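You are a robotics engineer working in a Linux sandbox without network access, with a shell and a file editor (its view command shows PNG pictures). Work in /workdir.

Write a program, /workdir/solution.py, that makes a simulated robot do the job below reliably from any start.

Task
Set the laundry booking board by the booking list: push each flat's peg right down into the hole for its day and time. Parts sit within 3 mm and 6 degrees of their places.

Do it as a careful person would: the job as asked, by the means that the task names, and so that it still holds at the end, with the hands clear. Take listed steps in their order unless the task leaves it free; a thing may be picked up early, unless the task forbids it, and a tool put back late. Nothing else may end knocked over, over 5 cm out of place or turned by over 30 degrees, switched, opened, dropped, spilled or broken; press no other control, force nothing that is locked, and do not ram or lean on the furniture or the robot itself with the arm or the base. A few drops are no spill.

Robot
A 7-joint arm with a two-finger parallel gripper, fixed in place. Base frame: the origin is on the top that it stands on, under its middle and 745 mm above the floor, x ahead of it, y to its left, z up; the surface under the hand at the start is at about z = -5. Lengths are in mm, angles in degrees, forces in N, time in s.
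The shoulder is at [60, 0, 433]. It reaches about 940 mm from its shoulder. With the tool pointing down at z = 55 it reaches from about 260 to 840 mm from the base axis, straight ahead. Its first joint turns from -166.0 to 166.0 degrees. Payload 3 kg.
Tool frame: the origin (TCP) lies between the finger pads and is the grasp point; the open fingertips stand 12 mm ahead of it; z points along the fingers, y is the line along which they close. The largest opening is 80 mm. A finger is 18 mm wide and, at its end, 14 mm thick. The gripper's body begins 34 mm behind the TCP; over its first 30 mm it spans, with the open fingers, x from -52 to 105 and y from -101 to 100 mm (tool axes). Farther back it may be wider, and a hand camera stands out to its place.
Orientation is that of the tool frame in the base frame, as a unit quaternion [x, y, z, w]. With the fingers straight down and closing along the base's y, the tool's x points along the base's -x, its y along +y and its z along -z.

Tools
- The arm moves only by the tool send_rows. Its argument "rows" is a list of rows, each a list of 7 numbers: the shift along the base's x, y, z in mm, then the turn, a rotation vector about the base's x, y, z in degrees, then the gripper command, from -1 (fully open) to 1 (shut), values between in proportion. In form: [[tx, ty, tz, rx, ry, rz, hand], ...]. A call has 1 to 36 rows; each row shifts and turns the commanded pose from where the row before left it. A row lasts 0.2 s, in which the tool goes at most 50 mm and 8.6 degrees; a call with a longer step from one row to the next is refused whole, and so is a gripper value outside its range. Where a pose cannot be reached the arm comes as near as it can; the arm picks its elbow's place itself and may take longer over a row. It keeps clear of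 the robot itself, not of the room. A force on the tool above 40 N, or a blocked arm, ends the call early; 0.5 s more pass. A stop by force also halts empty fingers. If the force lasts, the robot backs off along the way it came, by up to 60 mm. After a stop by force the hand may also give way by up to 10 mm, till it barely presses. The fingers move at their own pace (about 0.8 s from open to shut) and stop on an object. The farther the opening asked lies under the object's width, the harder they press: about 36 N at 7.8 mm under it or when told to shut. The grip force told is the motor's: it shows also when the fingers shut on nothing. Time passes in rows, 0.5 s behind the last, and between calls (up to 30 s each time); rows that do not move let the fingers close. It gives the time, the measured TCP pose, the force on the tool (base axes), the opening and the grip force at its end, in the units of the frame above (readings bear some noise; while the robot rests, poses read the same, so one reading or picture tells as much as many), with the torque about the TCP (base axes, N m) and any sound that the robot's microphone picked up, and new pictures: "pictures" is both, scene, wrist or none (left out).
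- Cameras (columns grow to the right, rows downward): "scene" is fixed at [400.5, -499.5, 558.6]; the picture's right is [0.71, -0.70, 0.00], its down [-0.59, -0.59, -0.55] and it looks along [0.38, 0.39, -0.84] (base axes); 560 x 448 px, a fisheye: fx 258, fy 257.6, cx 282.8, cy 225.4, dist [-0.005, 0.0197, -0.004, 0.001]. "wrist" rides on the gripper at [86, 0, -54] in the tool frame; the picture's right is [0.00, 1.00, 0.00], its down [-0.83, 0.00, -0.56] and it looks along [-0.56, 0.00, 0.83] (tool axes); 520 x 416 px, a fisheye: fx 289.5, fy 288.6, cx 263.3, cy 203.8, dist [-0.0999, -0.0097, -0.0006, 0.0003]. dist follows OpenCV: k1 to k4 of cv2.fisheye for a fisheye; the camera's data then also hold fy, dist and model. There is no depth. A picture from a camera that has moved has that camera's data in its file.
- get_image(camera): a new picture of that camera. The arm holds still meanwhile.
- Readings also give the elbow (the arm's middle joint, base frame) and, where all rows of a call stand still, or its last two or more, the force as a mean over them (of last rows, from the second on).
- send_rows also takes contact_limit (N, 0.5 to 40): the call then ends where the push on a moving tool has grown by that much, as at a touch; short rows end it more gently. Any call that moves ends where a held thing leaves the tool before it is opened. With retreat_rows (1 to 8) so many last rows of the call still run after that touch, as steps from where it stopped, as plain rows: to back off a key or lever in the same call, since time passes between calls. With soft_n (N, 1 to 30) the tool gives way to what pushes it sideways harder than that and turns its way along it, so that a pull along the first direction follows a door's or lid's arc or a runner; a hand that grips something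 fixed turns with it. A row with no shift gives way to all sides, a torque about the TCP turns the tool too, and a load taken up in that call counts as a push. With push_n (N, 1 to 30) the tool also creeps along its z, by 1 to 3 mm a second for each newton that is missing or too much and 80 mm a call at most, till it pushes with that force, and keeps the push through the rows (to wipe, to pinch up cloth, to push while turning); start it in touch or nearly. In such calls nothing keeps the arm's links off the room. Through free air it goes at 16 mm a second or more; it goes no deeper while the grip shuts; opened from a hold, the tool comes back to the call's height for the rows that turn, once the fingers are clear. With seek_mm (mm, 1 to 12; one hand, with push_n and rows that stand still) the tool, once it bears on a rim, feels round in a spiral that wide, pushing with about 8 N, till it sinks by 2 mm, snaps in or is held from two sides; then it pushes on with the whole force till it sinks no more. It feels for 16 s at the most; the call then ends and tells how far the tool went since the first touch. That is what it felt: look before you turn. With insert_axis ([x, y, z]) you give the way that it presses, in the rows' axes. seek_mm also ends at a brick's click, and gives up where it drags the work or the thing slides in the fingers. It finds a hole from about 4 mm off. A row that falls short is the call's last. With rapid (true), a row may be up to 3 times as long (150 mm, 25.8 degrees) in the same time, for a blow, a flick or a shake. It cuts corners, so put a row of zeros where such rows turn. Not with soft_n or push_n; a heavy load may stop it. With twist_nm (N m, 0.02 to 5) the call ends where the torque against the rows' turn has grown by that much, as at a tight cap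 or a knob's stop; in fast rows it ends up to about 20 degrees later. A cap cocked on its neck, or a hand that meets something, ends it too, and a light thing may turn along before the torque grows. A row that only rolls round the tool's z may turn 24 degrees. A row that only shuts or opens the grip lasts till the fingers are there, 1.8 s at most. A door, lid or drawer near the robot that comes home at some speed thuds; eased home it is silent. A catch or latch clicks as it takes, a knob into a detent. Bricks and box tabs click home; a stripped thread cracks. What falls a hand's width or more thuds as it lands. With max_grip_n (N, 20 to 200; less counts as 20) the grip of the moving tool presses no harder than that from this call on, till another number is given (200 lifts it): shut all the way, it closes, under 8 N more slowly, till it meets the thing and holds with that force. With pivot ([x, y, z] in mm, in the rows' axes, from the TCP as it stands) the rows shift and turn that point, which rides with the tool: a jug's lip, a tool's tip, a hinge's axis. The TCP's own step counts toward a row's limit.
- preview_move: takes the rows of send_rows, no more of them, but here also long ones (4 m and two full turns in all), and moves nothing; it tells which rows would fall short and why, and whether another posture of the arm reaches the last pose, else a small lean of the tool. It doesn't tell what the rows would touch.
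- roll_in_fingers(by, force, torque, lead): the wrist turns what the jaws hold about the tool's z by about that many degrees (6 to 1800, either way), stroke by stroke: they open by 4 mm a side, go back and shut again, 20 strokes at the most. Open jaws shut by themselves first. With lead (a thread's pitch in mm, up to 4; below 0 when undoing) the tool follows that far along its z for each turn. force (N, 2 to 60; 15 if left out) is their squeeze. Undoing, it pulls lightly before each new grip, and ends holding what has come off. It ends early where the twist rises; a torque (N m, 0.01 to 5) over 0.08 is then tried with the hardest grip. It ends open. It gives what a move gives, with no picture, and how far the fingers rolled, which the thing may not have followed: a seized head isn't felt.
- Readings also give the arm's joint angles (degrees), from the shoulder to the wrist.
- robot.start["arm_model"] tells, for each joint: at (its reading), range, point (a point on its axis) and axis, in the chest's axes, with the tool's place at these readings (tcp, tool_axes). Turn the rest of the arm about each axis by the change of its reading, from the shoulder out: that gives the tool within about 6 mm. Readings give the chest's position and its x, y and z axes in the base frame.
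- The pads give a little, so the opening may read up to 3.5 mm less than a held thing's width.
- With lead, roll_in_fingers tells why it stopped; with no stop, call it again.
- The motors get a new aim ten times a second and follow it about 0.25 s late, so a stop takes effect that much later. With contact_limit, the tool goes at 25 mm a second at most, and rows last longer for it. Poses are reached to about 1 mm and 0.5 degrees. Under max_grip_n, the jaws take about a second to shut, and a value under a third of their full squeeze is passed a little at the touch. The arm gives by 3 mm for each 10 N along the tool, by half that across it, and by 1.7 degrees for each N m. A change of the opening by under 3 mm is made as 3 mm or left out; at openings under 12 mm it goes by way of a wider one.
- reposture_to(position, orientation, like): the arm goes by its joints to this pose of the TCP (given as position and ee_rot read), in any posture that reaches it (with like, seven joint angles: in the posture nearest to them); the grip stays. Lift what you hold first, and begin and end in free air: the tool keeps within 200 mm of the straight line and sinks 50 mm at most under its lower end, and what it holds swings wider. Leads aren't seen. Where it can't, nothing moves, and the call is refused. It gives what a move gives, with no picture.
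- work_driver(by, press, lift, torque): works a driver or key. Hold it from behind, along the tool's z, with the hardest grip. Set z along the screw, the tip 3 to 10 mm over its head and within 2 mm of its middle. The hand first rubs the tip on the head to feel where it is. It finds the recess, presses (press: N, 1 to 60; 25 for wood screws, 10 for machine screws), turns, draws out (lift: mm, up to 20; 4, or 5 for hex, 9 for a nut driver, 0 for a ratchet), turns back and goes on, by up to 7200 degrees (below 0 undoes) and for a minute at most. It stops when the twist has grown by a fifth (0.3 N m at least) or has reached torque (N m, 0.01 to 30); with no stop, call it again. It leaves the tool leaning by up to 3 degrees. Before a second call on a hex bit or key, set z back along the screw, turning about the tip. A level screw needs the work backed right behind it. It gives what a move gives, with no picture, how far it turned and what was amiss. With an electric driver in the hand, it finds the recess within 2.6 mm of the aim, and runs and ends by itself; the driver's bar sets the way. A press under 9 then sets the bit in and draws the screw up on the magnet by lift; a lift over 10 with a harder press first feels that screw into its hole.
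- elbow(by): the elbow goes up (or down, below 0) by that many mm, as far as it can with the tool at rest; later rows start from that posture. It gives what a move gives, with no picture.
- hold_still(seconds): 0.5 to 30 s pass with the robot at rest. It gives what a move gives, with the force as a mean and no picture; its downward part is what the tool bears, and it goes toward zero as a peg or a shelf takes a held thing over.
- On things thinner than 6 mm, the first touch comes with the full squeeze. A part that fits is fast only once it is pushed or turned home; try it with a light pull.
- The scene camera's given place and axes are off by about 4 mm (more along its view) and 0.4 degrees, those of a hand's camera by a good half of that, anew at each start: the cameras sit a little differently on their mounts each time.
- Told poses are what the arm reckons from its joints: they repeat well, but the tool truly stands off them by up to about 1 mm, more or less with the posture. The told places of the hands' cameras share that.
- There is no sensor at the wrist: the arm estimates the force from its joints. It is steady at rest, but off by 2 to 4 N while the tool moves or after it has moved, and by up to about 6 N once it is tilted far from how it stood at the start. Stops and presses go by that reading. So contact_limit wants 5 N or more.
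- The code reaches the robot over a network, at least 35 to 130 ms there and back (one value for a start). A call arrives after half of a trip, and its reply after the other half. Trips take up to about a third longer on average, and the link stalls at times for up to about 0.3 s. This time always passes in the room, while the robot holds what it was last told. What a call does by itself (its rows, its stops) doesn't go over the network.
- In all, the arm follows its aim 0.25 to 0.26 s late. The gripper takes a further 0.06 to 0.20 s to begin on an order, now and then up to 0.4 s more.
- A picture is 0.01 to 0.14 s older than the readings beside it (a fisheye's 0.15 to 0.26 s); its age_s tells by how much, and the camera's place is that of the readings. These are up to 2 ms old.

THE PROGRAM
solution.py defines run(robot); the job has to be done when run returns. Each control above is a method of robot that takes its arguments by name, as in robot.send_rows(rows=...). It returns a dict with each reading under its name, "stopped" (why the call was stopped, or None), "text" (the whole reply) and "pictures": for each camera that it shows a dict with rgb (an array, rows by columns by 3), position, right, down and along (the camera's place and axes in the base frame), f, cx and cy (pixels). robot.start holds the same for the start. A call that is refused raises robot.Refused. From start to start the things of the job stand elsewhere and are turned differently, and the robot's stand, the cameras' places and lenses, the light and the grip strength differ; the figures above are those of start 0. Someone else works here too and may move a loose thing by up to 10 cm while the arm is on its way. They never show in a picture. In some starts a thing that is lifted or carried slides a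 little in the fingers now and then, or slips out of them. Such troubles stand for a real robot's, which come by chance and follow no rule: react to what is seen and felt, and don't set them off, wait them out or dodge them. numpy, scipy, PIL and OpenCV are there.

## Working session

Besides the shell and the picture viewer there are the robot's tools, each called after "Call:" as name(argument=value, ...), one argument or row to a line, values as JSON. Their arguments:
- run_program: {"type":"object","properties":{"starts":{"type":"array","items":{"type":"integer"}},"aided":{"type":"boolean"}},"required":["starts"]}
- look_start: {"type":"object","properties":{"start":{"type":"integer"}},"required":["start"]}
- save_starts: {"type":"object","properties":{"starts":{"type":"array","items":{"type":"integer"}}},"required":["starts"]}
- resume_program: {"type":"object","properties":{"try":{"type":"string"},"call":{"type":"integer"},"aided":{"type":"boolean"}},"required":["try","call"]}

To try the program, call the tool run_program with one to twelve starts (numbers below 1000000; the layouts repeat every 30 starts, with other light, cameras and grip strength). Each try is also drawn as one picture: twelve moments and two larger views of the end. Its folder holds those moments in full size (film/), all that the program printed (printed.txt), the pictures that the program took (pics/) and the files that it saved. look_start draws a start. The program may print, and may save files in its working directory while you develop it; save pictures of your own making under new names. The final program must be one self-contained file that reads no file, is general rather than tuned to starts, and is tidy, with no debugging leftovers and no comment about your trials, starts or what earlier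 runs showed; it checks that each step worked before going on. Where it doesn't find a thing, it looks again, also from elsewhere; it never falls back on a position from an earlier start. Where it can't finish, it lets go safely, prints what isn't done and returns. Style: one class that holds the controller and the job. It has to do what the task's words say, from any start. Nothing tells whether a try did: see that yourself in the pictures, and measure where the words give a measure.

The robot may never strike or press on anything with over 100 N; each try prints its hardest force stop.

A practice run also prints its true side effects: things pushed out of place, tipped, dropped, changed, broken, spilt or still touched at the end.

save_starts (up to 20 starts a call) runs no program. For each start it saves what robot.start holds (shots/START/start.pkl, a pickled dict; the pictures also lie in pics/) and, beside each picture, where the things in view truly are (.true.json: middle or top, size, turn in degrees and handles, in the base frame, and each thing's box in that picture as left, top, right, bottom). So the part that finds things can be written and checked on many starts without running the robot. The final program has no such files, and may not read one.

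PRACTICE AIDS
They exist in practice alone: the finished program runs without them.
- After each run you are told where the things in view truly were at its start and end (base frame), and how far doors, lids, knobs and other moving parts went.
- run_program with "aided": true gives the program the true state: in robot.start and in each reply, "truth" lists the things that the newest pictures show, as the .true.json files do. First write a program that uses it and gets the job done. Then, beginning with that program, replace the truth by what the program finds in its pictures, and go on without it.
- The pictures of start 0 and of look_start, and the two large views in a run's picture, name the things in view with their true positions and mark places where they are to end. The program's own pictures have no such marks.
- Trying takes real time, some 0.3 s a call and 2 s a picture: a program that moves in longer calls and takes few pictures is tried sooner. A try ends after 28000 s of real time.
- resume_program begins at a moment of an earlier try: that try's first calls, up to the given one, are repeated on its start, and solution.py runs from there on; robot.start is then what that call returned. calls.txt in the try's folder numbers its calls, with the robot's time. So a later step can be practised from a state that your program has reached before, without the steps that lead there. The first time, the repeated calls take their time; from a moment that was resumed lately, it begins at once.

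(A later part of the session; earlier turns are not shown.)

```bash
cd /workdir && cat src/22_list.py src/24_things.py src/26_pegs.py
```

```text
# ---------------------------------------------------------------------------------------------- the list

def list_face(pose):
    """The printed face of the list: x to the right, y up the sheet from its lower edge."""
    return pose @ make_pose([0, LIST_FOOT, 0], Rotation.from_euler("x", 90 - LIST_LEAN, degrees=True).as_matrix())


def disc_pattern(x, y):
    off = np.hypot(x[..., None] - DISCS[:, 0], y[..., None] + 135 - DISCS[:, 1]).min(-1)
    disc, around = (off > 11) & (off < 19), (off > 21) & (off < 26)
    return np.array([around / around.sum() - disc / disc.sum()])


def spot_discs(view, pose, reach):
    """The flats' discs that a picture shows near where they are expected: their numbers and their pixels."""
    face, xs, ys = list_face(pose), np.arange(-230, 90, 1.0), np.arange(-20, 280, 1.0)
    image, valid = flatten(view, face, xs, ys)
    score = cv2.filter2D(np.log(image.min(2) + 25), -1, ring_kernel(DISC_RADIUS, 1.0))
    found = []
    for number, (x, y, _) in enumerate(DISCS):
        column, row = int(round(x - xs[0])), int(round(y - ys[0]))
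        place, value = peak(score[row - reach:row + reach + 1, column - reach:column + reach + 1])
        if value > 0.25 and valid[row - 24:row + 25, column - 24:column + 25].all():
            point = to_world(face, [xs[column] + place[0] - reach, ys[row] + place[1] - reach, 0])
            found.append((number, pixels(view, point)))
    return np.array([n for n, _ in found], int), np.reshape([p for _, p in found], (-1, 2))


def fit_list(view, pose):
    """The pose of the list from its discs, beginning with a rough one; None if they are not there."""
    def moved(change):
        return pose @ flat_pose(change[0], change[1], 0, change[2])

    def misses(change):
        return (pixels(view, to_world(list_face(moved(change)), DISCS[numbers])) - spots).ravel()

    for reach in (18, 8, 5):
        numbers, spots = spot_discs(view, pose, reach)
        if len(numbers) < 6:
            return None
        fit = least_squares(misses, np.zeros(3), loss="soft_l1")
        pose = moved(fit.x)
    return pose if np.median(np.abs(fit.fun)) < 1.5 else None


def spot_list(view, board):
    """The pose of the list, which stands somewhere behind the board, or None."""
    guesses, xs, ys = [], np.arange(-420, 420, 3.0), np.arange(-60, 340, 3.0)
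    for y, yaw in itertools.product(range(180, 350, 15), range(-18, 19, 4)):
        pose = board @ flat_pose(0, y, 0, yaw)
        image, valid = flatten(view, list_face(pose), xs, ys)
        light = np.log(image.min(2) + 25)
        value, match = best_match([detail(light, 8, valid)], np.eye(4), xs, ys, disc_pattern, 230, [0])
        guesses.append((value - 0.004 * abs(match[1, 3] - 135), pose @ flat_pose(match[0, 3], 0, 0, 0)))
    fits = (fit_list(view, pose) for _, pose in sorted(guesses, key=lambda guess: -guess[0])[:8])
    return next((pose for pose in fits if pose is not None), None)


def word_shape(view, plane, left, right, middle, half_height):
    """The print inside a box, cut to its own extent and brought to one size; None if it is not in view."""
    xs, ys = np.arange(left, right, 0.4), np.arange(middle + half_height, middle - half_height, -0.4)
    image, valid = flatten(view, plane, xs, ys)
    if not valid.all():
        return None
    light = blurred(image[..., 1], 1.0)
    # Whatever is too broad or too long for a stroke is shadow on the paper.
    paper = np.minimum(cv2.morphologyEx(light, cv2.MORPH_CLOSE, np.ones((25, 25), np.uint8)),
                       cv2.morphologyEx(light, cv2.MORPH_CLOSE, np.ones((1, 85), np.uint8)))
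    ink = np.clip(1 - light / (paper + 1e-6), 0, 1)
    ink = np.clip(ink / (np.percentile(ink, 95) + 1e-6), 0, 1)
    rows = np.flatnonzero((ink > 0.6).mean(1) > 0.1)
    rows = max(np.split(rows, np.flatnonzero(np.diff(rows) > 3) + 1), key=len)
    if len(rows) < 10:
        return None
    band = ink[rows[0]:rows[-1] + 1]
    ruled = (np.minimum(ink[:3].mean(0), ink[-3:].mean(0)) > 0.15).astype(np.uint8)
    columns = np.flatnonzero(((band > 0.6).sum(0) > 1) & (cv2.dilate(ruled[None], np.ones((1, 5), np.uint8))[0] == 0))
    if len(columns) < 10:
        return None
    shape = blurred(cv2.resize(band[:, columns[0]:columns[-1] + 1], (72, 24), interpolation=cv2.INTER_AREA), 1.2)
    return unit((shape - shape.mean()).ravel())


def headings(views, board):
    """The shapes of the board's day and time headings, as means over the pictures that show them."""
    plane = shifted(board, BOARD_SIZE[2] * UP)
    boxes = [(x - 22, x + 22, 69, 9) for x in HOLE_X] + [(-191, -134, y, 12) for y in HOLE_Y]
    shapes = [[s for s in (word_shape(view, plane, *box) for view in views) if s is not None] for box in boxes]
    return np.array([unit(np.sum(s, 0)) for s in shapes]) if all(shapes) else None


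def list_matches(view, pose, shapes):
    """For each flat, how well its day and its time match each heading; zeros where they are not legible."""
    face, matches = list_face(pose), np.zeros((len(FLATS), len(shapes)))
    for number, (x, y, _) in enumerate(DISCS):
        for part, (left, right) in ((np.s_[:len(DAYS)], (23, 92)), (np.s_[len(DAYS):], (92, 172))):
            shape = word_shape(view, face, x + left, x + right, y, 16)
            if shape is not None and (shapes[part] @ shape).max() > 0.5:
                matches[number, part] = shapes[part] @ shape
    return matches


# ---------------------------------------------------------------------------------------------- colours and outlines

def table_colour(view, board):
    image, valid = flatten(view, board, np.arange(-450, 450, 5.0), np.arange(-300, -120, 5.0))
    colours = image[valid]
    tint = np.log(colours + 10) - np.log(colours + 10).mean(1, keepdims=True)
    return np.median(colours[np.abs(tint - np.median(tint, 0)).max(1) < 0.05], 0)


def add_materials(view, grey):
    """Gives a view its colours in units of the table's and, for each material, a map of how likely it is."""
    view.colours = (view.rgb / grey).astype(np.float32)
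    red, green, blue = blurred(view.colours, 0.6).transpose(2, 0, 1)
    level = (red + green + blue) / 3 + 0.06
    a, b = (red - green) / 2 ** 0.5 / level, (red + green - 2 * blue) / 6 ** 0.5 / level
    noise, light, likely = 0.012 / level, np.log(level), []
    for hue, drift, saturation, spread, lightness, shading in COLOURS.values():
        lighter = light - lightness
        angle, expected = np.radians(hue + drift * lighter), saturation * np.exp(-0.4 * np.maximum(lighter, -0.8))
        along, across = spread + noise, 0.02 + 0.025 * expected + noise
        c, s = np.cos(angle), np.sin(angle)
        off = ((a * c + b * s - expected) / along) ** 2 + ((b * c - a * s) / across) ** 2 + (lighter / shading) ** 2
        likely.append((1 + off / 5) ** -4 / (along * across * shading))
    likely = np.array(likely[:WOOD] + [sum(likely[WOOD:])], np.float32)
    likely /= likely.sum(0)
    heads = likely[:len(FLATS)].sum(0)
    vivid = heads - likely[FLATS.index("white")] - likely[FLATS.index("black")]
    pen = cv2.getStructuringElement(cv2.MORPH_ELLIPSE, (7, 7))
    strokes = np.maximum(cv2.morphologyEx(np.log(view.colours.min(2) + 0.2), cv2.MORPH_TOPHAT, pen),
                         cv2.morphologyEx(np.log(view.colours.max(2) + 0.2), cv2.MORPH_BLACKHAT, pen))
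    view.materials = [*likely, heads, vivid, np.clip(2 * strokes - 0.2, 0, 1)]
    return view


def box_faces(pose, size):
    """A solid as rows of an outward normal and an offset."""
    normals = np.vstack([pose[:3, :3].T, -pose[:3, :3].T])
    extents = [size[0] / 2, size[1] / 2, size[2], size[0] / 2, size[1] / 2, 50]
    return np.column_stack([normals, normals @ pose[:3, 3] + extents])


def list_faces(pose):
    face = list_face(pose)
    return np.vstack([box_faces(pose, LIST_SIZE + [0, 8, 0]), [*face[:3, 2], face[:3, 2] @ face[:3, 3]]])


def in_sight(view, points, solids):
    """Which points lie in the free part of the picture and behind none of the solids."""
    seen = sample(view.mask, pixels(view, points)) > 0.99
    for faces in solids:
        here = points @ faces[:, :3].T - faces[:, 3] + 0.7
        there = view.pose[:3, 3] @ faces[:, :3].T - faces[:, 3] + 0.7
        crossing = here / (here - there + 1e-9)
        enter, leave = np.where(here > 0, crossing, 0).max(-1), np.where(there > 0, crossing, 1).min(-1)
        seen &= (enter > leave) | ((here > 0) & (there > 0)).any(-1)
    return seen


def trace(view, outline, solids, reach):
    """Seeks the edges near an outline (points, tangents as long as their spacing, outward directions, materials).

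    Returns, for the points in sight: the point, its normal in the picture, the edge's offset along that normal,
    how clear the edge is (0 to 1), the length that the point stands for, and the size of a pixel there.
    """
    points, tangents, outward, materials = (part[in_sight(view, outline[0], solids)] for part in outline)
    if not len(points):
        return None
    ray = points - view.pose[:3, 3]
    normals = np.cross(tangents, unit(ray))
    lengths = np.linalg.norm(normals, axis=1)
    normals = unit(normals) * np.sign((normals * outward).sum(1))[:, None]
    pixel = np.linalg.norm(ray, axis=1) / view.focal[0]
    count = int(np.ceil(2 * reach / pixel.mean())) + 2
    steps = np.arange(-count - 4, count + 5) * 0.5
    start = pixels(view, points)
    spots = start[:, None] + steps[:, None] * (pixels(view, points + pixel[:, None] * normals) - start)[:, None]
    tone, share = np.sqrt(sample(view.colours, spots) + 0.02), np.zeros(spots.shape[:2])
    for material in set(materials):
        share[materials == material] = sample(view.materials[material], spots[materials == material])
    change = tone[:, 6:-2] - tone[:, 2:-6]
    contrast = np.linalg.norm(2.5 * change - 1.5 * change.mean(-1, keepdims=True), axis=-1)
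    contrast /= tone[:, 4:-4].mean(-1) + 0.3
    crest = (contrast[:, 1:-1] >= contrast[:, :-2]) & (contrast[:, 1:-1] >= contrast[:, 2:])
    fitting = np.minimum(0.2 + 1.2 * np.sqrt(np.abs(share[:, :-8])), 1) * (1 - 0.3 * share[:, 8:])
    plain = np.where(materials == FLATS.index("white"), 0.16, 0.3)[:, None]
    clear = (np.minimum(contrast / plain, 1) * fitting)[:, 1:-1] * crest
    clear *= np.exp(-0.5 * (steps[5:-5] / (0.5 * count)) ** 2)
    rows, best = np.arange(len(points)), clear.argmax(1)
    before, top, after = (contrast[rows, best + k] for k in range(3))
    offset = steps[best + 5] + 0.25 * np.clip((before - after) / np.minimum(before - 2 * top + after, -1e-9), -1, 1)
    return points, normals, offset * pixel, clear[rows, best], lengths, pixel


def fit_step(views, outline_from, solids, centre, freedom, reach, moved):
    """The shift and the turn about a centre that bring an outline onto the pictures' edges, and how well it lay.

    Together with the motion made before, each of the six is expected to be about as large as its freedom.
    """
    traces = [trace(view, outline_from(view.pose[:3, 3]), solids, reach) for view in views]
    if not any(traces):
        return np.zeros(6), SimpleNamespace(quality=0.0, length=0.0)
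    points, normals, offsets, clear, lengths, pixel = (np.concatenate(part) for part in zip(*filter(None, traces)))
    rows = np.column_stack([normals, np.radians(np.cross(points - centre, normals))]) * freedom
    noise = 0.4 + 0.5 * pixel + 0.2 * reach
    motion = np.zeros(6)
    for _ in range(4):
        weights = clear * lengths / 3 / (noise ** 2 + (offsets - rows @ motion) ** 2)
        pull = rows.T @ (weights * offsets) - moved / (freedom + 1e-9)
        motion = np.linalg.solve((rows.T * weights) @ rows + np.eye(6), pull)
    return motion * freedom, SimpleNamespace(quality=clear @ lengths / (lengths.sum() + 1e-9), length=lengths.sum())


# ---------------------------------------------------------------------------------------------- the blocks

def block_outline(pose, eye):
    parts = []
    for axis, side in itertools.product((0, 1), (1, -1)):
        outward, along = side * pose[:3, axis], pose[:3, 1 - axis]
        run = np.arange(6, BLOCK_SIZE[1 - axis] - 4, 6.0) - BLOCK_SIZE[1 - axis] / 2
        foot = pose[:3, 3] + outward * BLOCK_SIZE[axis] / 2
        height = 0 if (eye - foot) @ outward > 0 else BLOCK_SIZE[2]
        parts += [(foot + height * UP + distance * along, 6 * along, outward, WOOD) for distance in run]
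    return [np.array(part) for part in zip(*parts)]


def fit_block(views, pose, solids, reaches):
    for reach in reaches:
        motion, match = fit_step(views, lambda eye: block_outline(pose, eye), solids + [box_faces(pose, BLOCK_SIZE)],
                                 pose[:3, 3], np.array([5, 5, 0, 0, 0, 3.0]), reach, np.zeros(6))
        pose = make_pose(pose[:3, 3] + motion[:3], nudge(motion)[:3, :3] @ pose[:3, :3])
    return pose, match


def block_pattern(x, y):
    edge = np.maximum(np.abs(x) - BLOCK_SIZE[0] / 2, np.abs(y) - BLOCK_SIZE[1] / 2)
    inside, around = edge < 0, (edge > 0) & (edge < 24)
    return np.array([inside / inside.sum() - around / around.sum()])


def overhead(views, plane, xs, ys, solids, materials):
    """Maps of materials on a plane, as means over the pictures."""
    points = plane_points(plane, xs, ys)
    total, seen = np.zeros((len(materials),) + points.shape[:2], np.float32), np.zeros(points.shape[:2], np.float32)
    for view in views:
        ray = view.pose[:3, 3] - points
        nearness = 400 / np.maximum(np.linalg.norm(ray, axis=-1), 300)
        weight = in_sight(view, points, solids) * unit(ray)[..., 2] ** 2 * nearness
        spots = pixels(view, points)
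        total += weight * np.array([sample(view.materials[material], spots) for material in materials])
        seen += weight
    return total / (seen + 0.02)


def spot_blocks(views, board, solids):
    """The poses of the peg blocks that the pictures show."""
    plane, xs, ys = shifted(board, BLOCK_SIZE[2] * UP), np.arange(-680, 680, 4.0), np.arange(-480, 400, 4.0)
    wood, blocks = overhead(views, plane, xs, ys, solids, [WOOD]), []
    for _ in range(4):
        value, pose = best_match(wood, plane, xs, ys, block_pattern, 150, range(0, 180, 4))
        pose = shifted(pose, -BLOCK_SIZE[2] * UP)
        taken = box_distance(plane_points(plane, xs, ys).reshape(-1, 3), pose, BLOCK_SIZE) < 10
        wood[taken.reshape(wood.shape)] = 0
        pose, match = fit_block(views, pose, solids, (8, 5, 3, 2, 2))
        if value > 0.3 and match.quality > 0.3:
            blocks.append(pose)
        if value < 0.3 or len(blocks) == 2:
            break
    return blocks


# ---------------------------------------------------------------------------------------------- the pegs

def peg_outline(peg, eye, number):
    """The outline of a peg's head and stem as seen from the eye."""
    axis, height = peg.axis, (eye - peg.place) @ peg.axis
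    aside = eye - peg.place - height * axis + 1e-3 * cross_axes(axis)[0]
    u, w, away = unit(aside), np.cross(axis, unit(aside)), np.linalg.norm(aside)
    parts = []
    for radius, low, high, fillet, material in ((HEAD_RADIUS, -HEAD_HALF, HEAD_HALF, 1.2, number),
                                                (STEM_RADIUS, -HEAD_HALF - STEM_LENGTH, -HEAD_HALF, 2.5, BRASS)):
        count = int(2 * radius)
        angles = (np.arange(count)[:, None] + 0.5) * 2 * np.pi / count
        radial, round_it = np.cos(angles) * u + np.sin(angles) * w, np.cos(angles) * w - np.sin(angles) * u
        facing = away * np.cos(angles[:, 0]) > radius
        for end, way in ((low, -1), (high, 1))[:1 if material == BRASS else 2]:
            edge = facing != (way * (height - end) > 0)
            core = peg.place + (end - way * fillet) * axis + (radius - fillet) * radial[edge]
            normals = unit(np.cross(round_it[edge], core - eye))
            normals *= np.sign((normals * (radial[edge] + way * axis)).sum(1))[:, None]
            tangents = round_it[edge] * 2 * np.pi * radius / count
            parts.append((core + fillet * normals, tangents, normals, np.full(edge.sum(), material)))
        if away > radius:
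            run = np.linspace(low + 2, high - 2.5, 6)[:, None]
            for way in (-1, 1):
                normal = radius / away * u + way * np.sqrt(1 - (radius / away) ** 2) * w
                parts.append((peg.place + run * axis + radius * normal, np.tile(axis * (high - low) / 6, (6, 1)),
                              np.tile(normal, (6, 1)), np.full(6, material)))
    outline = [np.concatenate(part) for part in zip(*parts)]
    toward = outline[0] + np.arange(2, 36, 3.0)[:, None, None] * unit(eye - outline[0])
    free = peg_distance(toward.reshape(-1, 3), peg).reshape(len(toward), -1).min(0) > -1.2
    return [part[free] for part in outline]


def digit_contrast(view, peg, solids):
    """How much lighter (above 0) or darker the print on a peg's top is than its rim; None if it is not in sight."""
    top = peg.place + HEAD_HALF * peg.axis
    points = np.vstack([circle(top, peg.axis, radius, 24) for radius in (11.2, 1.5, 3.5, 5.5, 7.5)])
    if unit(view.pose[:3, 3] - top) @ peg.axis < 0.55 or in_sight(view, points, solids).mean() < 0.9:
        return None
    light = np.log(sample(view.colours, pixels(view, points)).mean(1) + 0.15)
    low, high = np.percentile(light[24:], [6, 94])
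    return (high - low) * np.sign(high + low - 2 * np.median(light[:24]))


def fit_peg(views, peg, number, solids, freedom, reaches):
    """A peg brought onto the pictures; it carries how well it lies there and how much of it they bear out."""
    moved = np.zeros(6)
    for reach in reaches:
        motion, match = fit_step(views, lambda eye: peg_outline(peg, eye, number), solids,
                                 peg.place, np.array(freedom), reach, moved)
        peg, moved = make_peg(peg.place + motion[:3], nudge(motion)[:3, :3] @ peg.axis), moved + motion
    digits = [value for value in (digit_contrast(view, peg, solids) for view in views) if value is not None]
    printed = sum(min(50 * abs(value), 35) - 15 for value in digits)
    peg.quality, peg.length, peg.digit = match.quality, match.length, np.mean(digits or [0])
    peg.evidence = ((match.quality - 0.4) * match.length + printed) / max(len(views), 1)
    return peg


def head_shares(views, peg, solids):
    """How well the colour of a peg's head, and of its digit, goes with each flat."""
    radial = circle(np.zeros(3), peg.axis, 1.0, 24)
    points = np.vstack([peg.place + radius * radial + height * peg.axis
                        for radius, height in ((11, HEAD_HALF), (10.5, -HEAD_HALF), (13, -5), (13, 0), (13, 5))])
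    normals = np.vstack([0 * radial + peg.axis, 0 * radial - peg.axis, radial, radial, radial])
    lit = np.repeat([1, max(-peg.axis[2], 0.1), 1, 1, 1], len(radial))  # the underside is in shade unless it is up
    total = np.full(len(FLATS), 1e-6)
    for view in views:
        toward = unit(view.pose[:3, 3] - points)
        stem = np.min([peg_distance(points + run * toward, peg) for run in (6, 12, 18, 24)], 0) < 1.5
        weight = np.maximum((toward * normals).sum(1) - 0.35, 0) * in_sight(view, points, solids) * ~stem * lit
        spots = pixels(view, points)
        shares = np.array([sample(layer, spots) for layer in view.materials[:len(FLATS)]])
        total += shares / (shares.sum(0) + 0.03) @ weight / np.linalg.norm(view.pose[:3, 3] - peg.place)
    total *= np.where(peg.digit * np.array([-1 if flat in DARK_DIGITS else 1 for flat in FLATS]) < -0.3, 0.3, 1)
    return total / total.sum()


def views_of(views, place, most=4):
    """The pictures that show a place best."""
    def coarseness(view):
        ray = view.pose[:3, 3] - place
        return np.linalg.norm(ray) / unit(ray)[2]

    return sorted((view for view in views if in_sight(view, place[None], [])[0]), key=coarseness)[:most]


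def blob_kernel(inner, outer, step):
    radius = np.hypot(*np.meshgrid(*[np.arange(-10, 11) * step] * 2))
    disc, around = radius < inner, (radius > outer) & (radius < outer + 7)
    return (disc / disc.sum() - around / around.sum()).astype(np.float32)


def peg_marks(views, plane, xs, ys, solids, grounds):
    """Places that look like a head or a stem, best first: (score, point of the ground, a lying head's offset)."""
    step, points = xs[1] - xs[0], plane_points(plane, xs, ys)
    heads, stems = np.zeros((2,) + grounds.shape, np.float32)
    bare, raised = grounds == 0, grounds > 0
    for height, where in ((15, bare), (29, bare), (42, bare | raised), (51, raised), (73, raised)):
        vivid, strokes, brass = overhead(views, shifted(plane, height * UP), xs, ys, solids, [VIVID, STROKES, BRASS])
        colour, digit, metal = (np.maximum(cv2.filter2D(layer, -1, blob_kernel(inner, outer, step)), 0) * where
                                for layer, inner, outer in ((vivid, 12, 17), (strokes, 8, 15), (brass, 7, 14)))
        heads, stems = np.maximum(heads, 0.7 * colour + 1.5 * digit), np.maximum(stems, 1.3 * metal)
    marks = []
    for score, offset in ((heads, 0), (stems, HEAD_HALF + STEM_LENGTH / 2)):
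        score = score * np.where(grounds == BOARD_SIZE[2], 0.6, 1).astype(np.float32)
        crests = (score == cv2.dilate(score, np.ones((9, 9), np.uint8))) & (score > 0.12)
        marks += zip(score[crests], points[crests] + grounds[crests][:, None] * UP, itertools.repeat(offset))
    return sorted(marks, key=lambda mark: -mark[0])


def freedom_of(peg):
    return STANDING if abs(peg.axis[2]) > 0.9999 else LYING if abs(peg.axis[2]) < 1e-6 else LOOSE


def distinct(pegs):
    """Of fitted pegs that overlap, only the one that the pictures bear out best."""
    kept = []
    for peg in sorted(pegs, key=lambda peg: -peg.evidence):
        core = peg.place - np.outer([-5, 5, 15, 26], peg.axis)
        if all(peg_distance(core, other).min() >= 4 for other in kept):
            kept.append(peg)
    return kept
```

```bash
cd /workdir && cat src/28_grasps.py src/30_class.py src/40_motion.py
```

```text
# ---------------------------------------------------------------------------------------------- grasps

def is_square(load):
    """Whether a held peg lies flat against the pads."""
    return abs(load.axis[1]) < 0.05


def hang_of(load):
    """The tool's tilt at which a held peg is upright."""
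    return np.degrees(np.arctan2(load.axis[0], -load.axis[2])) if abs(load.axis[1]) < 0.98 else -90.0


def rest_pose(load, yaw, lean):
    """The tool's pose that sets a held peg on the origin, leaning that far from the upright."""
    axes = tool_axes(yaw, hang_of(load) + lean)
    lowest = (peg_points(load, 36) @ axes[2]).min()
    return make_pose(-lowest * UP - axes @ load.place * [1, 1, 0], axes)


def ways_down(load, opening):
    """How a held peg can be set on flat ground, best first; each further grasp that it will need costs 100."""
    leans = [(side * (90 + off), 200 + abs(off)) for side in (1, -1) for off in (0, 5, 10, -5, -10)]
    ways, hand = [], hand_points(opening)
    for lean, cost in leans + ([(0, 100), (180, 300)] if is_square(load) else []):
        pose = rest_pose(load, 0, lean)
        gap = (hand @ pose[2, :3]).min() + pose[2, 3]
        if gap > 1.5:
            ways.append(SimpleNamespace(lean=lean, cost=cost + 30 / gap))
    return sorted(ways, key=lambda way: way.cost)


def fits_hole(load):
    return is_square(load) and abs(hang_of(load)) < 22 and -4 < load.place[2] < 14


def work_left(load, width):
    """The cost of going on with a peg that is held so; None if it could be neither pushed in nor set down."""
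    if fits_hole(load):
        return 0.6 * abs(hang_of(load))
    return next((way.cost for way in ways_down(load, width + 12)), None)


def grip_pose(peg, yaw, tilt, along, off):
    """The tool's pose that far along a peg's axis from the middle of its head, and drawn back off the axis."""
    axes = tool_axes(yaw, tilt)
    back = axes[:, 2] @ peg.axis * peg.axis - axes[:, 2]
    return make_pose(peg.place + along * peg.axis + off * unit(back) * (np.linalg.norm(back) > 0.05), axes)


def square_grasps(peg):
    """The grasps with the pads flat on a peg's head or stem; their cost tells how much is left to do after them.

    Each kind is a width with the tool's yaws, its tilts, its places along the peg and its distances off the axis.
    """
    head, stem, all_round = 2 * HEAD_RADIUS, 2 * STEM_RADIUS, np.arange(0, 360, 7.5)
    if peg.axis[2] > 0.97:
        kinds = [(head, all_round, (0, 12, -12, 20, -20, 28, -32, 36, 50), (5, 9, 12.5, 15), (0,))]
    elif peg.axis[2] < -0.97:
        kinds = [(stem, all_round, (0, 15, -15, 30, -27, -36, 45), (-27, -32), (0,)),
                 (stem, all_round, (56, 62), (-28,), (4, 6)), (head, all_round, (-34, 52), (-9,), (3,))]
    else:
        sides = bearing(peg.axis) + np.array([0, 180])
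        kinds = [(head, sides, (0, 12, -12, 25, -25, -32, -36, 38, 47, 51, 55), (0, 4, -4), (0, 4, 6, 8)),
                 (stem, sides, (0, 12, -12, 25), (-23, -28), (4, 7))]
    grasps = []
    for width, yaws, *choices in kinds:
        for tilt, along, off in itertools.product(*choices):
            for k, yaw in enumerate(yaws):
                grip = grip_pose(peg, yaw, tilt, along, off)
                load = carried(np.linalg.inv(grip), peg)
                if k == 0 or len(yaws) == 2:
                    left = work_left(load, width)
                if left is not None and peg_distance(finger_points(width + 5), load).min() > 1.5:
                    cost = left + 0.15 * (off ** 2 + (along - (2 if width == head else -23)) ** 2)
                    grasps.append(SimpleNamespace(grip=grip, load=load, width=width, cost=cost))
    return grasps


def skew_grasps(peg):
    """Grasps of a lying peg by its ends or its rims, which serve to lift it out of a tight place."""
    heights = np.linspace(-HEAD_HALF - STEM_LENGTH, HEAD_HALF, 43)
    radii = np.where(heights >= -HEAD_HALF, HEAD_RADIUS, STEM_RADIUS)[:, None]
    side, grasps = np.cross(UP, peg.axis), []
    middle = peg.place + heights[:, None] * peg.axis
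    contour = np.vstack([middle + radii * side, middle - radii * side]
                        + [middle[k] + np.linspace(-1, 1, 15)[:, None] * radii[k] * side for k in (0, -1)])
    for turn, tilt, along in itertools.product(np.arange(0, 360, 7.5), (0, 14, -14, 25, 42), (0, -4, -8, -11, -15)):
        grip = grip_pose(peg, bearing(peg.axis) + turn, tilt, along, 0)
        grip[2, 3] += 6
        x, y, _ = to_local(grip, contour).T
        x, y = x[np.abs(x) < 8], y[np.abs(x) < 8]
        width, one, other = np.ptp(y), x[y > y.max() - 1.5], x[y < y.min() + 1.5]
        slant = max(one.min() - other.max(), other.min() - one.max(), 0) / width
        if turn % 180 and slant < 0.35:
            grip = shifted(grip, grip[:3, 1] * (y.max() + y.min()) / 2)
            off_pads = max(abs(one.mean()), abs(other.mean()))
            cost = 235 + 60 * slant + 0.2 * abs(tilt) + 1.5 * off_pads + 0.6 * abs(along + 5)
            grasps.append(SimpleNamespace(grip=grip, load=carried(np.linalg.inv(grip), peg), width=width, cost=cost))
    return grasps


class BookingJob:
    """The robot's controller, what it knows of the table, and the job."""

    def __init__(self, robot):
        self.robot, self.state = robot, robot.start
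        self.random = np.random.default_rng(0)
        self.fingers = -1.0               # the gripper's last command
        self.load = None                  # the peg in the fingers, in the tool's frame
        self.grasp = None                 # how and where it was taken
        self.in_doubt = True              # whether something on the table is not where it was thought to be
        self.grey = None                  # the table's colour in the hand camera
        self.table_z = -2.5               # rough until the board has been measured
        self.unknown = LIST_SIZE[2] + 10  # the height up to which things may stand that are not known yet
        self.mount = np.linalg.inv(self.pose) @ camera_pose(self.state["pictures"]["wrist"])  # the camera on the tool
        self.board = self.list = self.map = self.off_table = None
        self.blocks, self.pegs, self.holes, self.views = [], {}, {}, []
        self.surveys = 0
        self.failures = dict.fromkeys(FLATS, 0)

    # ------------------------------------------------------------------------------------------ what is in the way

    @property
    def boxes(self):
        board = [] if self.board is None else [(self.board, BOARD_SIZE)]
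        return board + [(block, BLOCK_SIZE) for block in self.blocks]

    @property
    def solids(self):
        return [box_faces(*box) for box in self.boxes] + ([] if self.list is None else [list_faces(self.list)])

    def distances(self, points, ignore=()):
        """How far each point is from the table and from everything known on it."""
        gap = np.minimum(points[:, 2] - self.table_z - self.unknown, stand_distance(points))
        if self.list is not None:
            gap = np.minimum(gap, list_distance(points, self.list))
        low = np.flatnonzero(points[:, 2] < self.table_z + 150)
        for pose, size in self.boxes:
            gap[low] = np.minimum(gap[low], box_distance(points[low], pose, size))
        for flat, peg in self.pegs.items():
            if flat not in ignore:
                near = low[np.abs(points[low, :2] - peg.place[:2]).max(1) < 110]
                gap[near] = np.minimum(gap[near], peg_distance(points[near], peg))
        return gap

    def beyond_table(self, points):
        """How far points lie outside (above 0) or inside the part of the table that has been seen."""
        if self.map is None:
            return np.zeros(len(points))
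        x, y, _ = to_local(self.map, points).T
        step = MAP_X[1] - MAP_X[0]
        return self.off_table[np.clip((y - MAP_Y[0]) / step + 0.5, 0, len(MAP_Y) - 1).astype(int),
                              np.clip((x - MAP_X[0]) / step + 0.5, 0, len(MAP_X) - 1).astype(int)]

    def unseen_distance(self, points):
        """The distance to the space beyond the work table, where there may be things that were not looked at."""
        return np.maximum(points[:, 2] - self.table_z - 300, 130 - self.beyond_table(points))

    def ground(self, points):
        """The height over the table of what a peg would rest on at each point; below 0 where none can be."""
        points = points * [1, 1, 0] + self.table_z * UP
        height = sum(size[2] * (box_distance(points, pose, size) < 0) for pose, size in self.boxes)
        covered = np.minimum(list_distance(points, self.list), stand_distance(points + 88 * UP)) < 0
        return np.where(covered | (self.beyond_table(points) > 30), -1, height)

    def hand_gap(self, poses, opening, load=None, part=slice(None)):
        """The hand's least distance from anything at each pose and opening, a peg in its fingers included."""
        poses, shut = np.reshape(poses, (-1, 4, 4)), hand_points(0)[part]
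        shape = shut + np.reshape(opening, (-1, 1, 1)) * (hand_points(1)[part] - shut)
        if load is not None:
            shape = np.vstack([shape[0], peg_points(load)])
        points = (shape @ poses[:, :3, :3].transpose(0, 2, 1) + poses[:, None, :3, 3]).reshape(-1, 3)
        return np.minimum(self.distances(points), self.unseen_distance(points)).reshape(len(poses), -1).min(1)

    def arm_gap(self, joints):
        links = link_poses(joints)
        frames = links[:, ARM_BALLS[:, 0].astype(int)]
        centres = (frames[..., :3, :3] @ ARM_BALLS[:, 1:4, None])[..., 0] + frames[..., :3, 3]
        gap = self.distances(centres.reshape(-1, 3)).reshape(len(links), -1)
        wrist = centres[:, -WRIST_BALLS:]
        unseen = self.unseen_distance(wrist.reshape(-1, 3)).reshape(len(links), -1)
        upper_arm = unit(links[:, 2, :3, 3] - SHOULDER)[:, None]
        along = np.clip(((wrist - SHOULDER) * upper_arm).sum(-1, keepdims=True), 0, 316)
        own = np.linalg.norm(wrist - SHOULDER - along * upper_arm, axis=-1) - 62
        gap[:, -WRIST_BALLS:] = np.minimum.reduce([gap[:, -WRIST_BALLS:], unseen, own])
        return (gap - ARM_BALLS[:, 4]).min(1)

    # ------------------------------------------------------------------------------------------ planning moves

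    def best_posture(self, pose, descent=0.0):
        """The easiest posture at a pose from which the tool can go straight down that far: (cost, joints)."""
        options = postures_for(pose)
        if not len(options):
            return None
        room = np.minimum(options - JOINT_RANGE[:, 0], JOINT_RANGE[:, 1] - options).min(1)
        gap = self.arm_gap(options)
        elbow = link_poses(options)[:, 3, 2, 3]
        travel = np.abs(options - self.joints)
        twist = 0.10 * np.abs(options[:, 2]) + 0.03 * np.abs(options[:, 4])
        cost = (0.06 * travel.max(1) + 0.02 * travel.sum(1) + twist + 0.08 * (elbow.max() - elbow)
                + 0.6 * np.maximum(15 - room, 0) + 0.3 * np.maximum(35 - gap, 0))
        order = [i for i in np.argsort(cost) if gap[i] > ARM_MARGIN]
        for i in order[:24:3]:
            if self.can_descend(options[i], pose, descent):
                return cost[i], options[i]
        return None

    def can_descend(self, joints, pose, descent):
        steps = int(np.ceil(descent / 20))
        for k in range(steps):
            after = nearest_posture(shifted(pose, -UP * descent * (k + 1) / steps), joints)
            if after is None or np.abs(after - joints).max() > 14:
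                return False
            joints = after
        room = np.minimum(joints - JOINT_RANGE[:, 0], JOINT_RANGE[:, 1] - joints).min()
        return room > 2 and self.arm_gap(joints)[0] > ARM_MARGIN

    def ranked(self, options, most=40):
        """Of options with a cost, a pose and a descent, those that the arm reaches, with their joints, best first."""
        found = []
        for option in sorted(options, key=lambda o: o.cost):
            if len(found) >= most or (len(found) > 2 and option.cost > min(o.cost for o in found)):
                break
            posture = self.best_posture(option.pose, option.descent)
            if posture is not None:
                found.append(changed(option, cost=option.cost + posture[0], joints=posture[1]))
        return sorted(found, key=lambda o: o.cost)

    def posture_gap(self, joints):
        poses = link_poses(joints)[:, -1]
        return np.minimum(self.hand_gap(poses, self.opening, self.load), self.arm_gap(joints))

    def way_is_free(self, start, end, margins):
        """Whether the joints can go straight between two postures; the margin may be smaller at the ends."""
        coarse = link_poses(np.linspace(start, end, 9))[:, -1, :3, 3]
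        length = np.linalg.norm(np.diff(coarse, axis=0), axis=1).sum() + 2 * np.abs(end - start)[4:].max()
        count = int(length / 12) + 3
        run = np.linspace(0, length, count)
        needed = np.minimum(np.minimum(margins[0] + 0.1 * run, margins[1] + 0.1 * run[::-1]) - 1, WAY_MARGIN)
        joints = np.linspace(start, end, count)
        return all((self.posture_gap(joints[k::4]) >= needed[k::4]).all() for k in range(min(4, count)))

    def raised(self, joints, by):
        """A posture with the tool that much higher, drawn in toward the shoulder as far as it has to be."""
        pose = tool_pose(joints)
        inward = unit((SHOULDER - pose[:3, 3]) * [1, 1, 0])
        for pull in (0, 30, -40, 70, 130):
            after = nearest_posture(shifted(pose, by * UP + pull * inward), joints)
            if after is not None and np.abs(after - joints).max() < 25 + 0.25 * by:
                return after
        return None

    def route(self, goal):
        """Postures that lead to the goal clear of everything and as low as may be, or None."""
        start = self.joints
        lifts = (0, 35, 90, 180, 300)
        ups = [[joints if by == 0 else self.raised(joints, by) for by in lifts] for joints in (start, goal)]
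        gaps, checked = {}, {}

        def gap(joints):
            if joints.tobytes() not in gaps:
                gaps[joints.tobytes()] = self.posture_gap(joints)[0]
            return gaps[joints.tobytes()]

        def free(a, b):
            key = a.tobytes() + b.tobytes()
            if key not in checked:
                ends = [min(gap(j), WAY_MARGIN) if j is start or j is goal else WAY_MARGIN for j in (a, b)]
                checked[key] = a is b or self.way_is_free(a, b, ends)
            return checked[key]

        def detours(a, b, count):
            """Postures about half way: first on the tool's straight line, then drawn at random."""
            middle = (a + b) / 2
            line = (tool_pose(a)[:3, 3] + tool_pose(b)[:3, 3]) / 2
            outward = unit((line - SHOULDER) * [1, 1, 0])
            for by in (0 * UP, 40 * UP, 100 * outward, 120 * UP):
                yield nearest_posture(make_pose(line + by, tool_pose(middle)[:3, :3]), middle)
            for _ in range(count):
                yield np.clip(middle + self.random.normal(0, 22, 7) - [0, 20, 0, 0, 0, 0, 0],
                              JOINT_RANGE[:, 0] + 5, JOINT_RANGE[:, 1] - 5)

        pairs = sorted(itertools.product(range(len(lifts)), repeat=2), key=lambda p: (max(p), sum(p)))
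        for count in (0, 12):
            for i, k in pairs:
                a, b = ups[0][i], ups[1][k]
                if a is None or b is None or not free(start, a) or not free(b, goal):
                    continue
                ends = ([a] if i else []), ([b] if k else []) + [goal]
                if free(a, b):
                    return ends[0] + ends[1]
                for via in detours(a, b, count) if i == k or count else ():
                    if via is not None and gap(via) > WAY_MARGIN and free(a, via) and free(via, b):
                        return ends[0] + [via] + ends[1]
        return None

    # ------------------------------------------------------------------------------------------ moving

    @property
    def pose(self):
        return make_pose(self.state["position"], Rotation.from_quat(self.state["ee_rot"]).as_matrix())

    @property
    def joints(self):
        return np.array(self.state["joint angles"], float)

    @property
    def opening(self):
        return float(self.state["width"])

    def swing_to(self, goal):
        """Goes straight by the joints, in legs too short for the arm to take a way of its own."""
        start = self.joints
        for joints in np.linspace(start, goal, int(np.abs(goal - start).max() / JOINT_LEG) + 2)[1:]:
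            pose = tool_pose(joints)
            try:
                self.state = self.robot.reposture_to(position=pose[:3, 3].tolist(), like=joints.tolist(),
                                                     orientation=Rotation.from_matrix(pose[:3, :3]).as_quat().tolist())
            except self.robot.Refused:
                return False
            if self.hindered() or np.linalg.norm(self.pose[:3, 3] - pose[:3, 3]) > 6:
                return False
        return True

    def hindered(self):
        """Whether the last move was stopped, or brought a link against something, which may have shifted it."""
        leant = "leant on" in self.state["text"]
        self.in_doubt |= leant
        return leant or bool(self.state["stopped"])

    def go_to_best(self, options):
        """Goes to the first of the ranked options to which there is a way, and returns it."""
        for option in options[:5]:
            load = self.load
            way = self.route(option.joints)
            if way is not None and all(self.swing_to(joints) for joints in way):
                return option
            if load is not None and not self.holds_something():
                break
        return None

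    def glide(self, legs, **options):
        """Takes the tool along straight legs, each a pose and a speed. Returns whether it got there unhindered."""
        rows, start = [], self.pose
        for pose, speed in legs:
            shift = pose[:3, 3] - start[:3, 3]
            turn = Rotation.from_matrix(pose[:3, :3] @ start[:3, :3].T).as_rotvec(degrees=True)
            count = int(max(np.ceil(np.linalg.norm(shift) / (0.2 * speed)), np.ceil(np.linalg.norm(turn) / 5), 1))
            rows += [[float(v) for v in (*shift / count, *turn / count, self.fingers)]] * count
            start = pose
        for first in range(0, len(rows), 36):
            self.state = self.robot.send_rows(rows=rows[first:first + 36], **options)
            if self.hindered():
                return False
        return np.linalg.norm(self.pose[:3, 3] - start[:3, 3]) < 3

    def rise(self, by=HOVER):
        return self.glide([(shifted(self.pose, min(by, 12) * UP), 30), (shifted(self.pose, by * UP), 110)])

    def set_opening(self, opening):
        self.fingers = float(np.clip(1 - opening / 40.0, -1, 1))
        self.state = self.robot.send_rows(rows=[[0, 0, 0, 0, 0, 0, self.fingers]])

    def holds_something(self):
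        return self.state["grip_force"] > 5 and self.opening > 9

    def look_at(self, target, distance, tilt=CAMERA_DOWN_TILT, yaw=None, weight=0.25):
        """Pictures a point from about that far, as near to the tilt and the yaw asked as the arm gets."""
        options = []
        for turn, swing, extra in itertools.product(range(0, 360, 20), (0, -15, 15, -30, 30, 45), (0, 70, 160)):
            axes = tool_axes(turn + (yaw or 0), tilt + swing)
            pose = make_pose(target - axes @ (CAMERA_AT + (distance + extra) * CAMERA_RAY), axes)
            cost = 0.5 * abs(swing) + 0.2 * extra + (0 if yaw is None else weight * abs(wrapped(turn)))
            options.append(SimpleNamespace(pose=pose, cost=cost, descent=0.0))
        gaps = self.hand_gap([o.pose for o in options], self.opening, self.load)
        if self.go_to_best(self.ranked([o for o, gap in zip(options, gaps) if gap > 2 * WAY_MARGIN])) is None:
            return None
        return self.picture()
```

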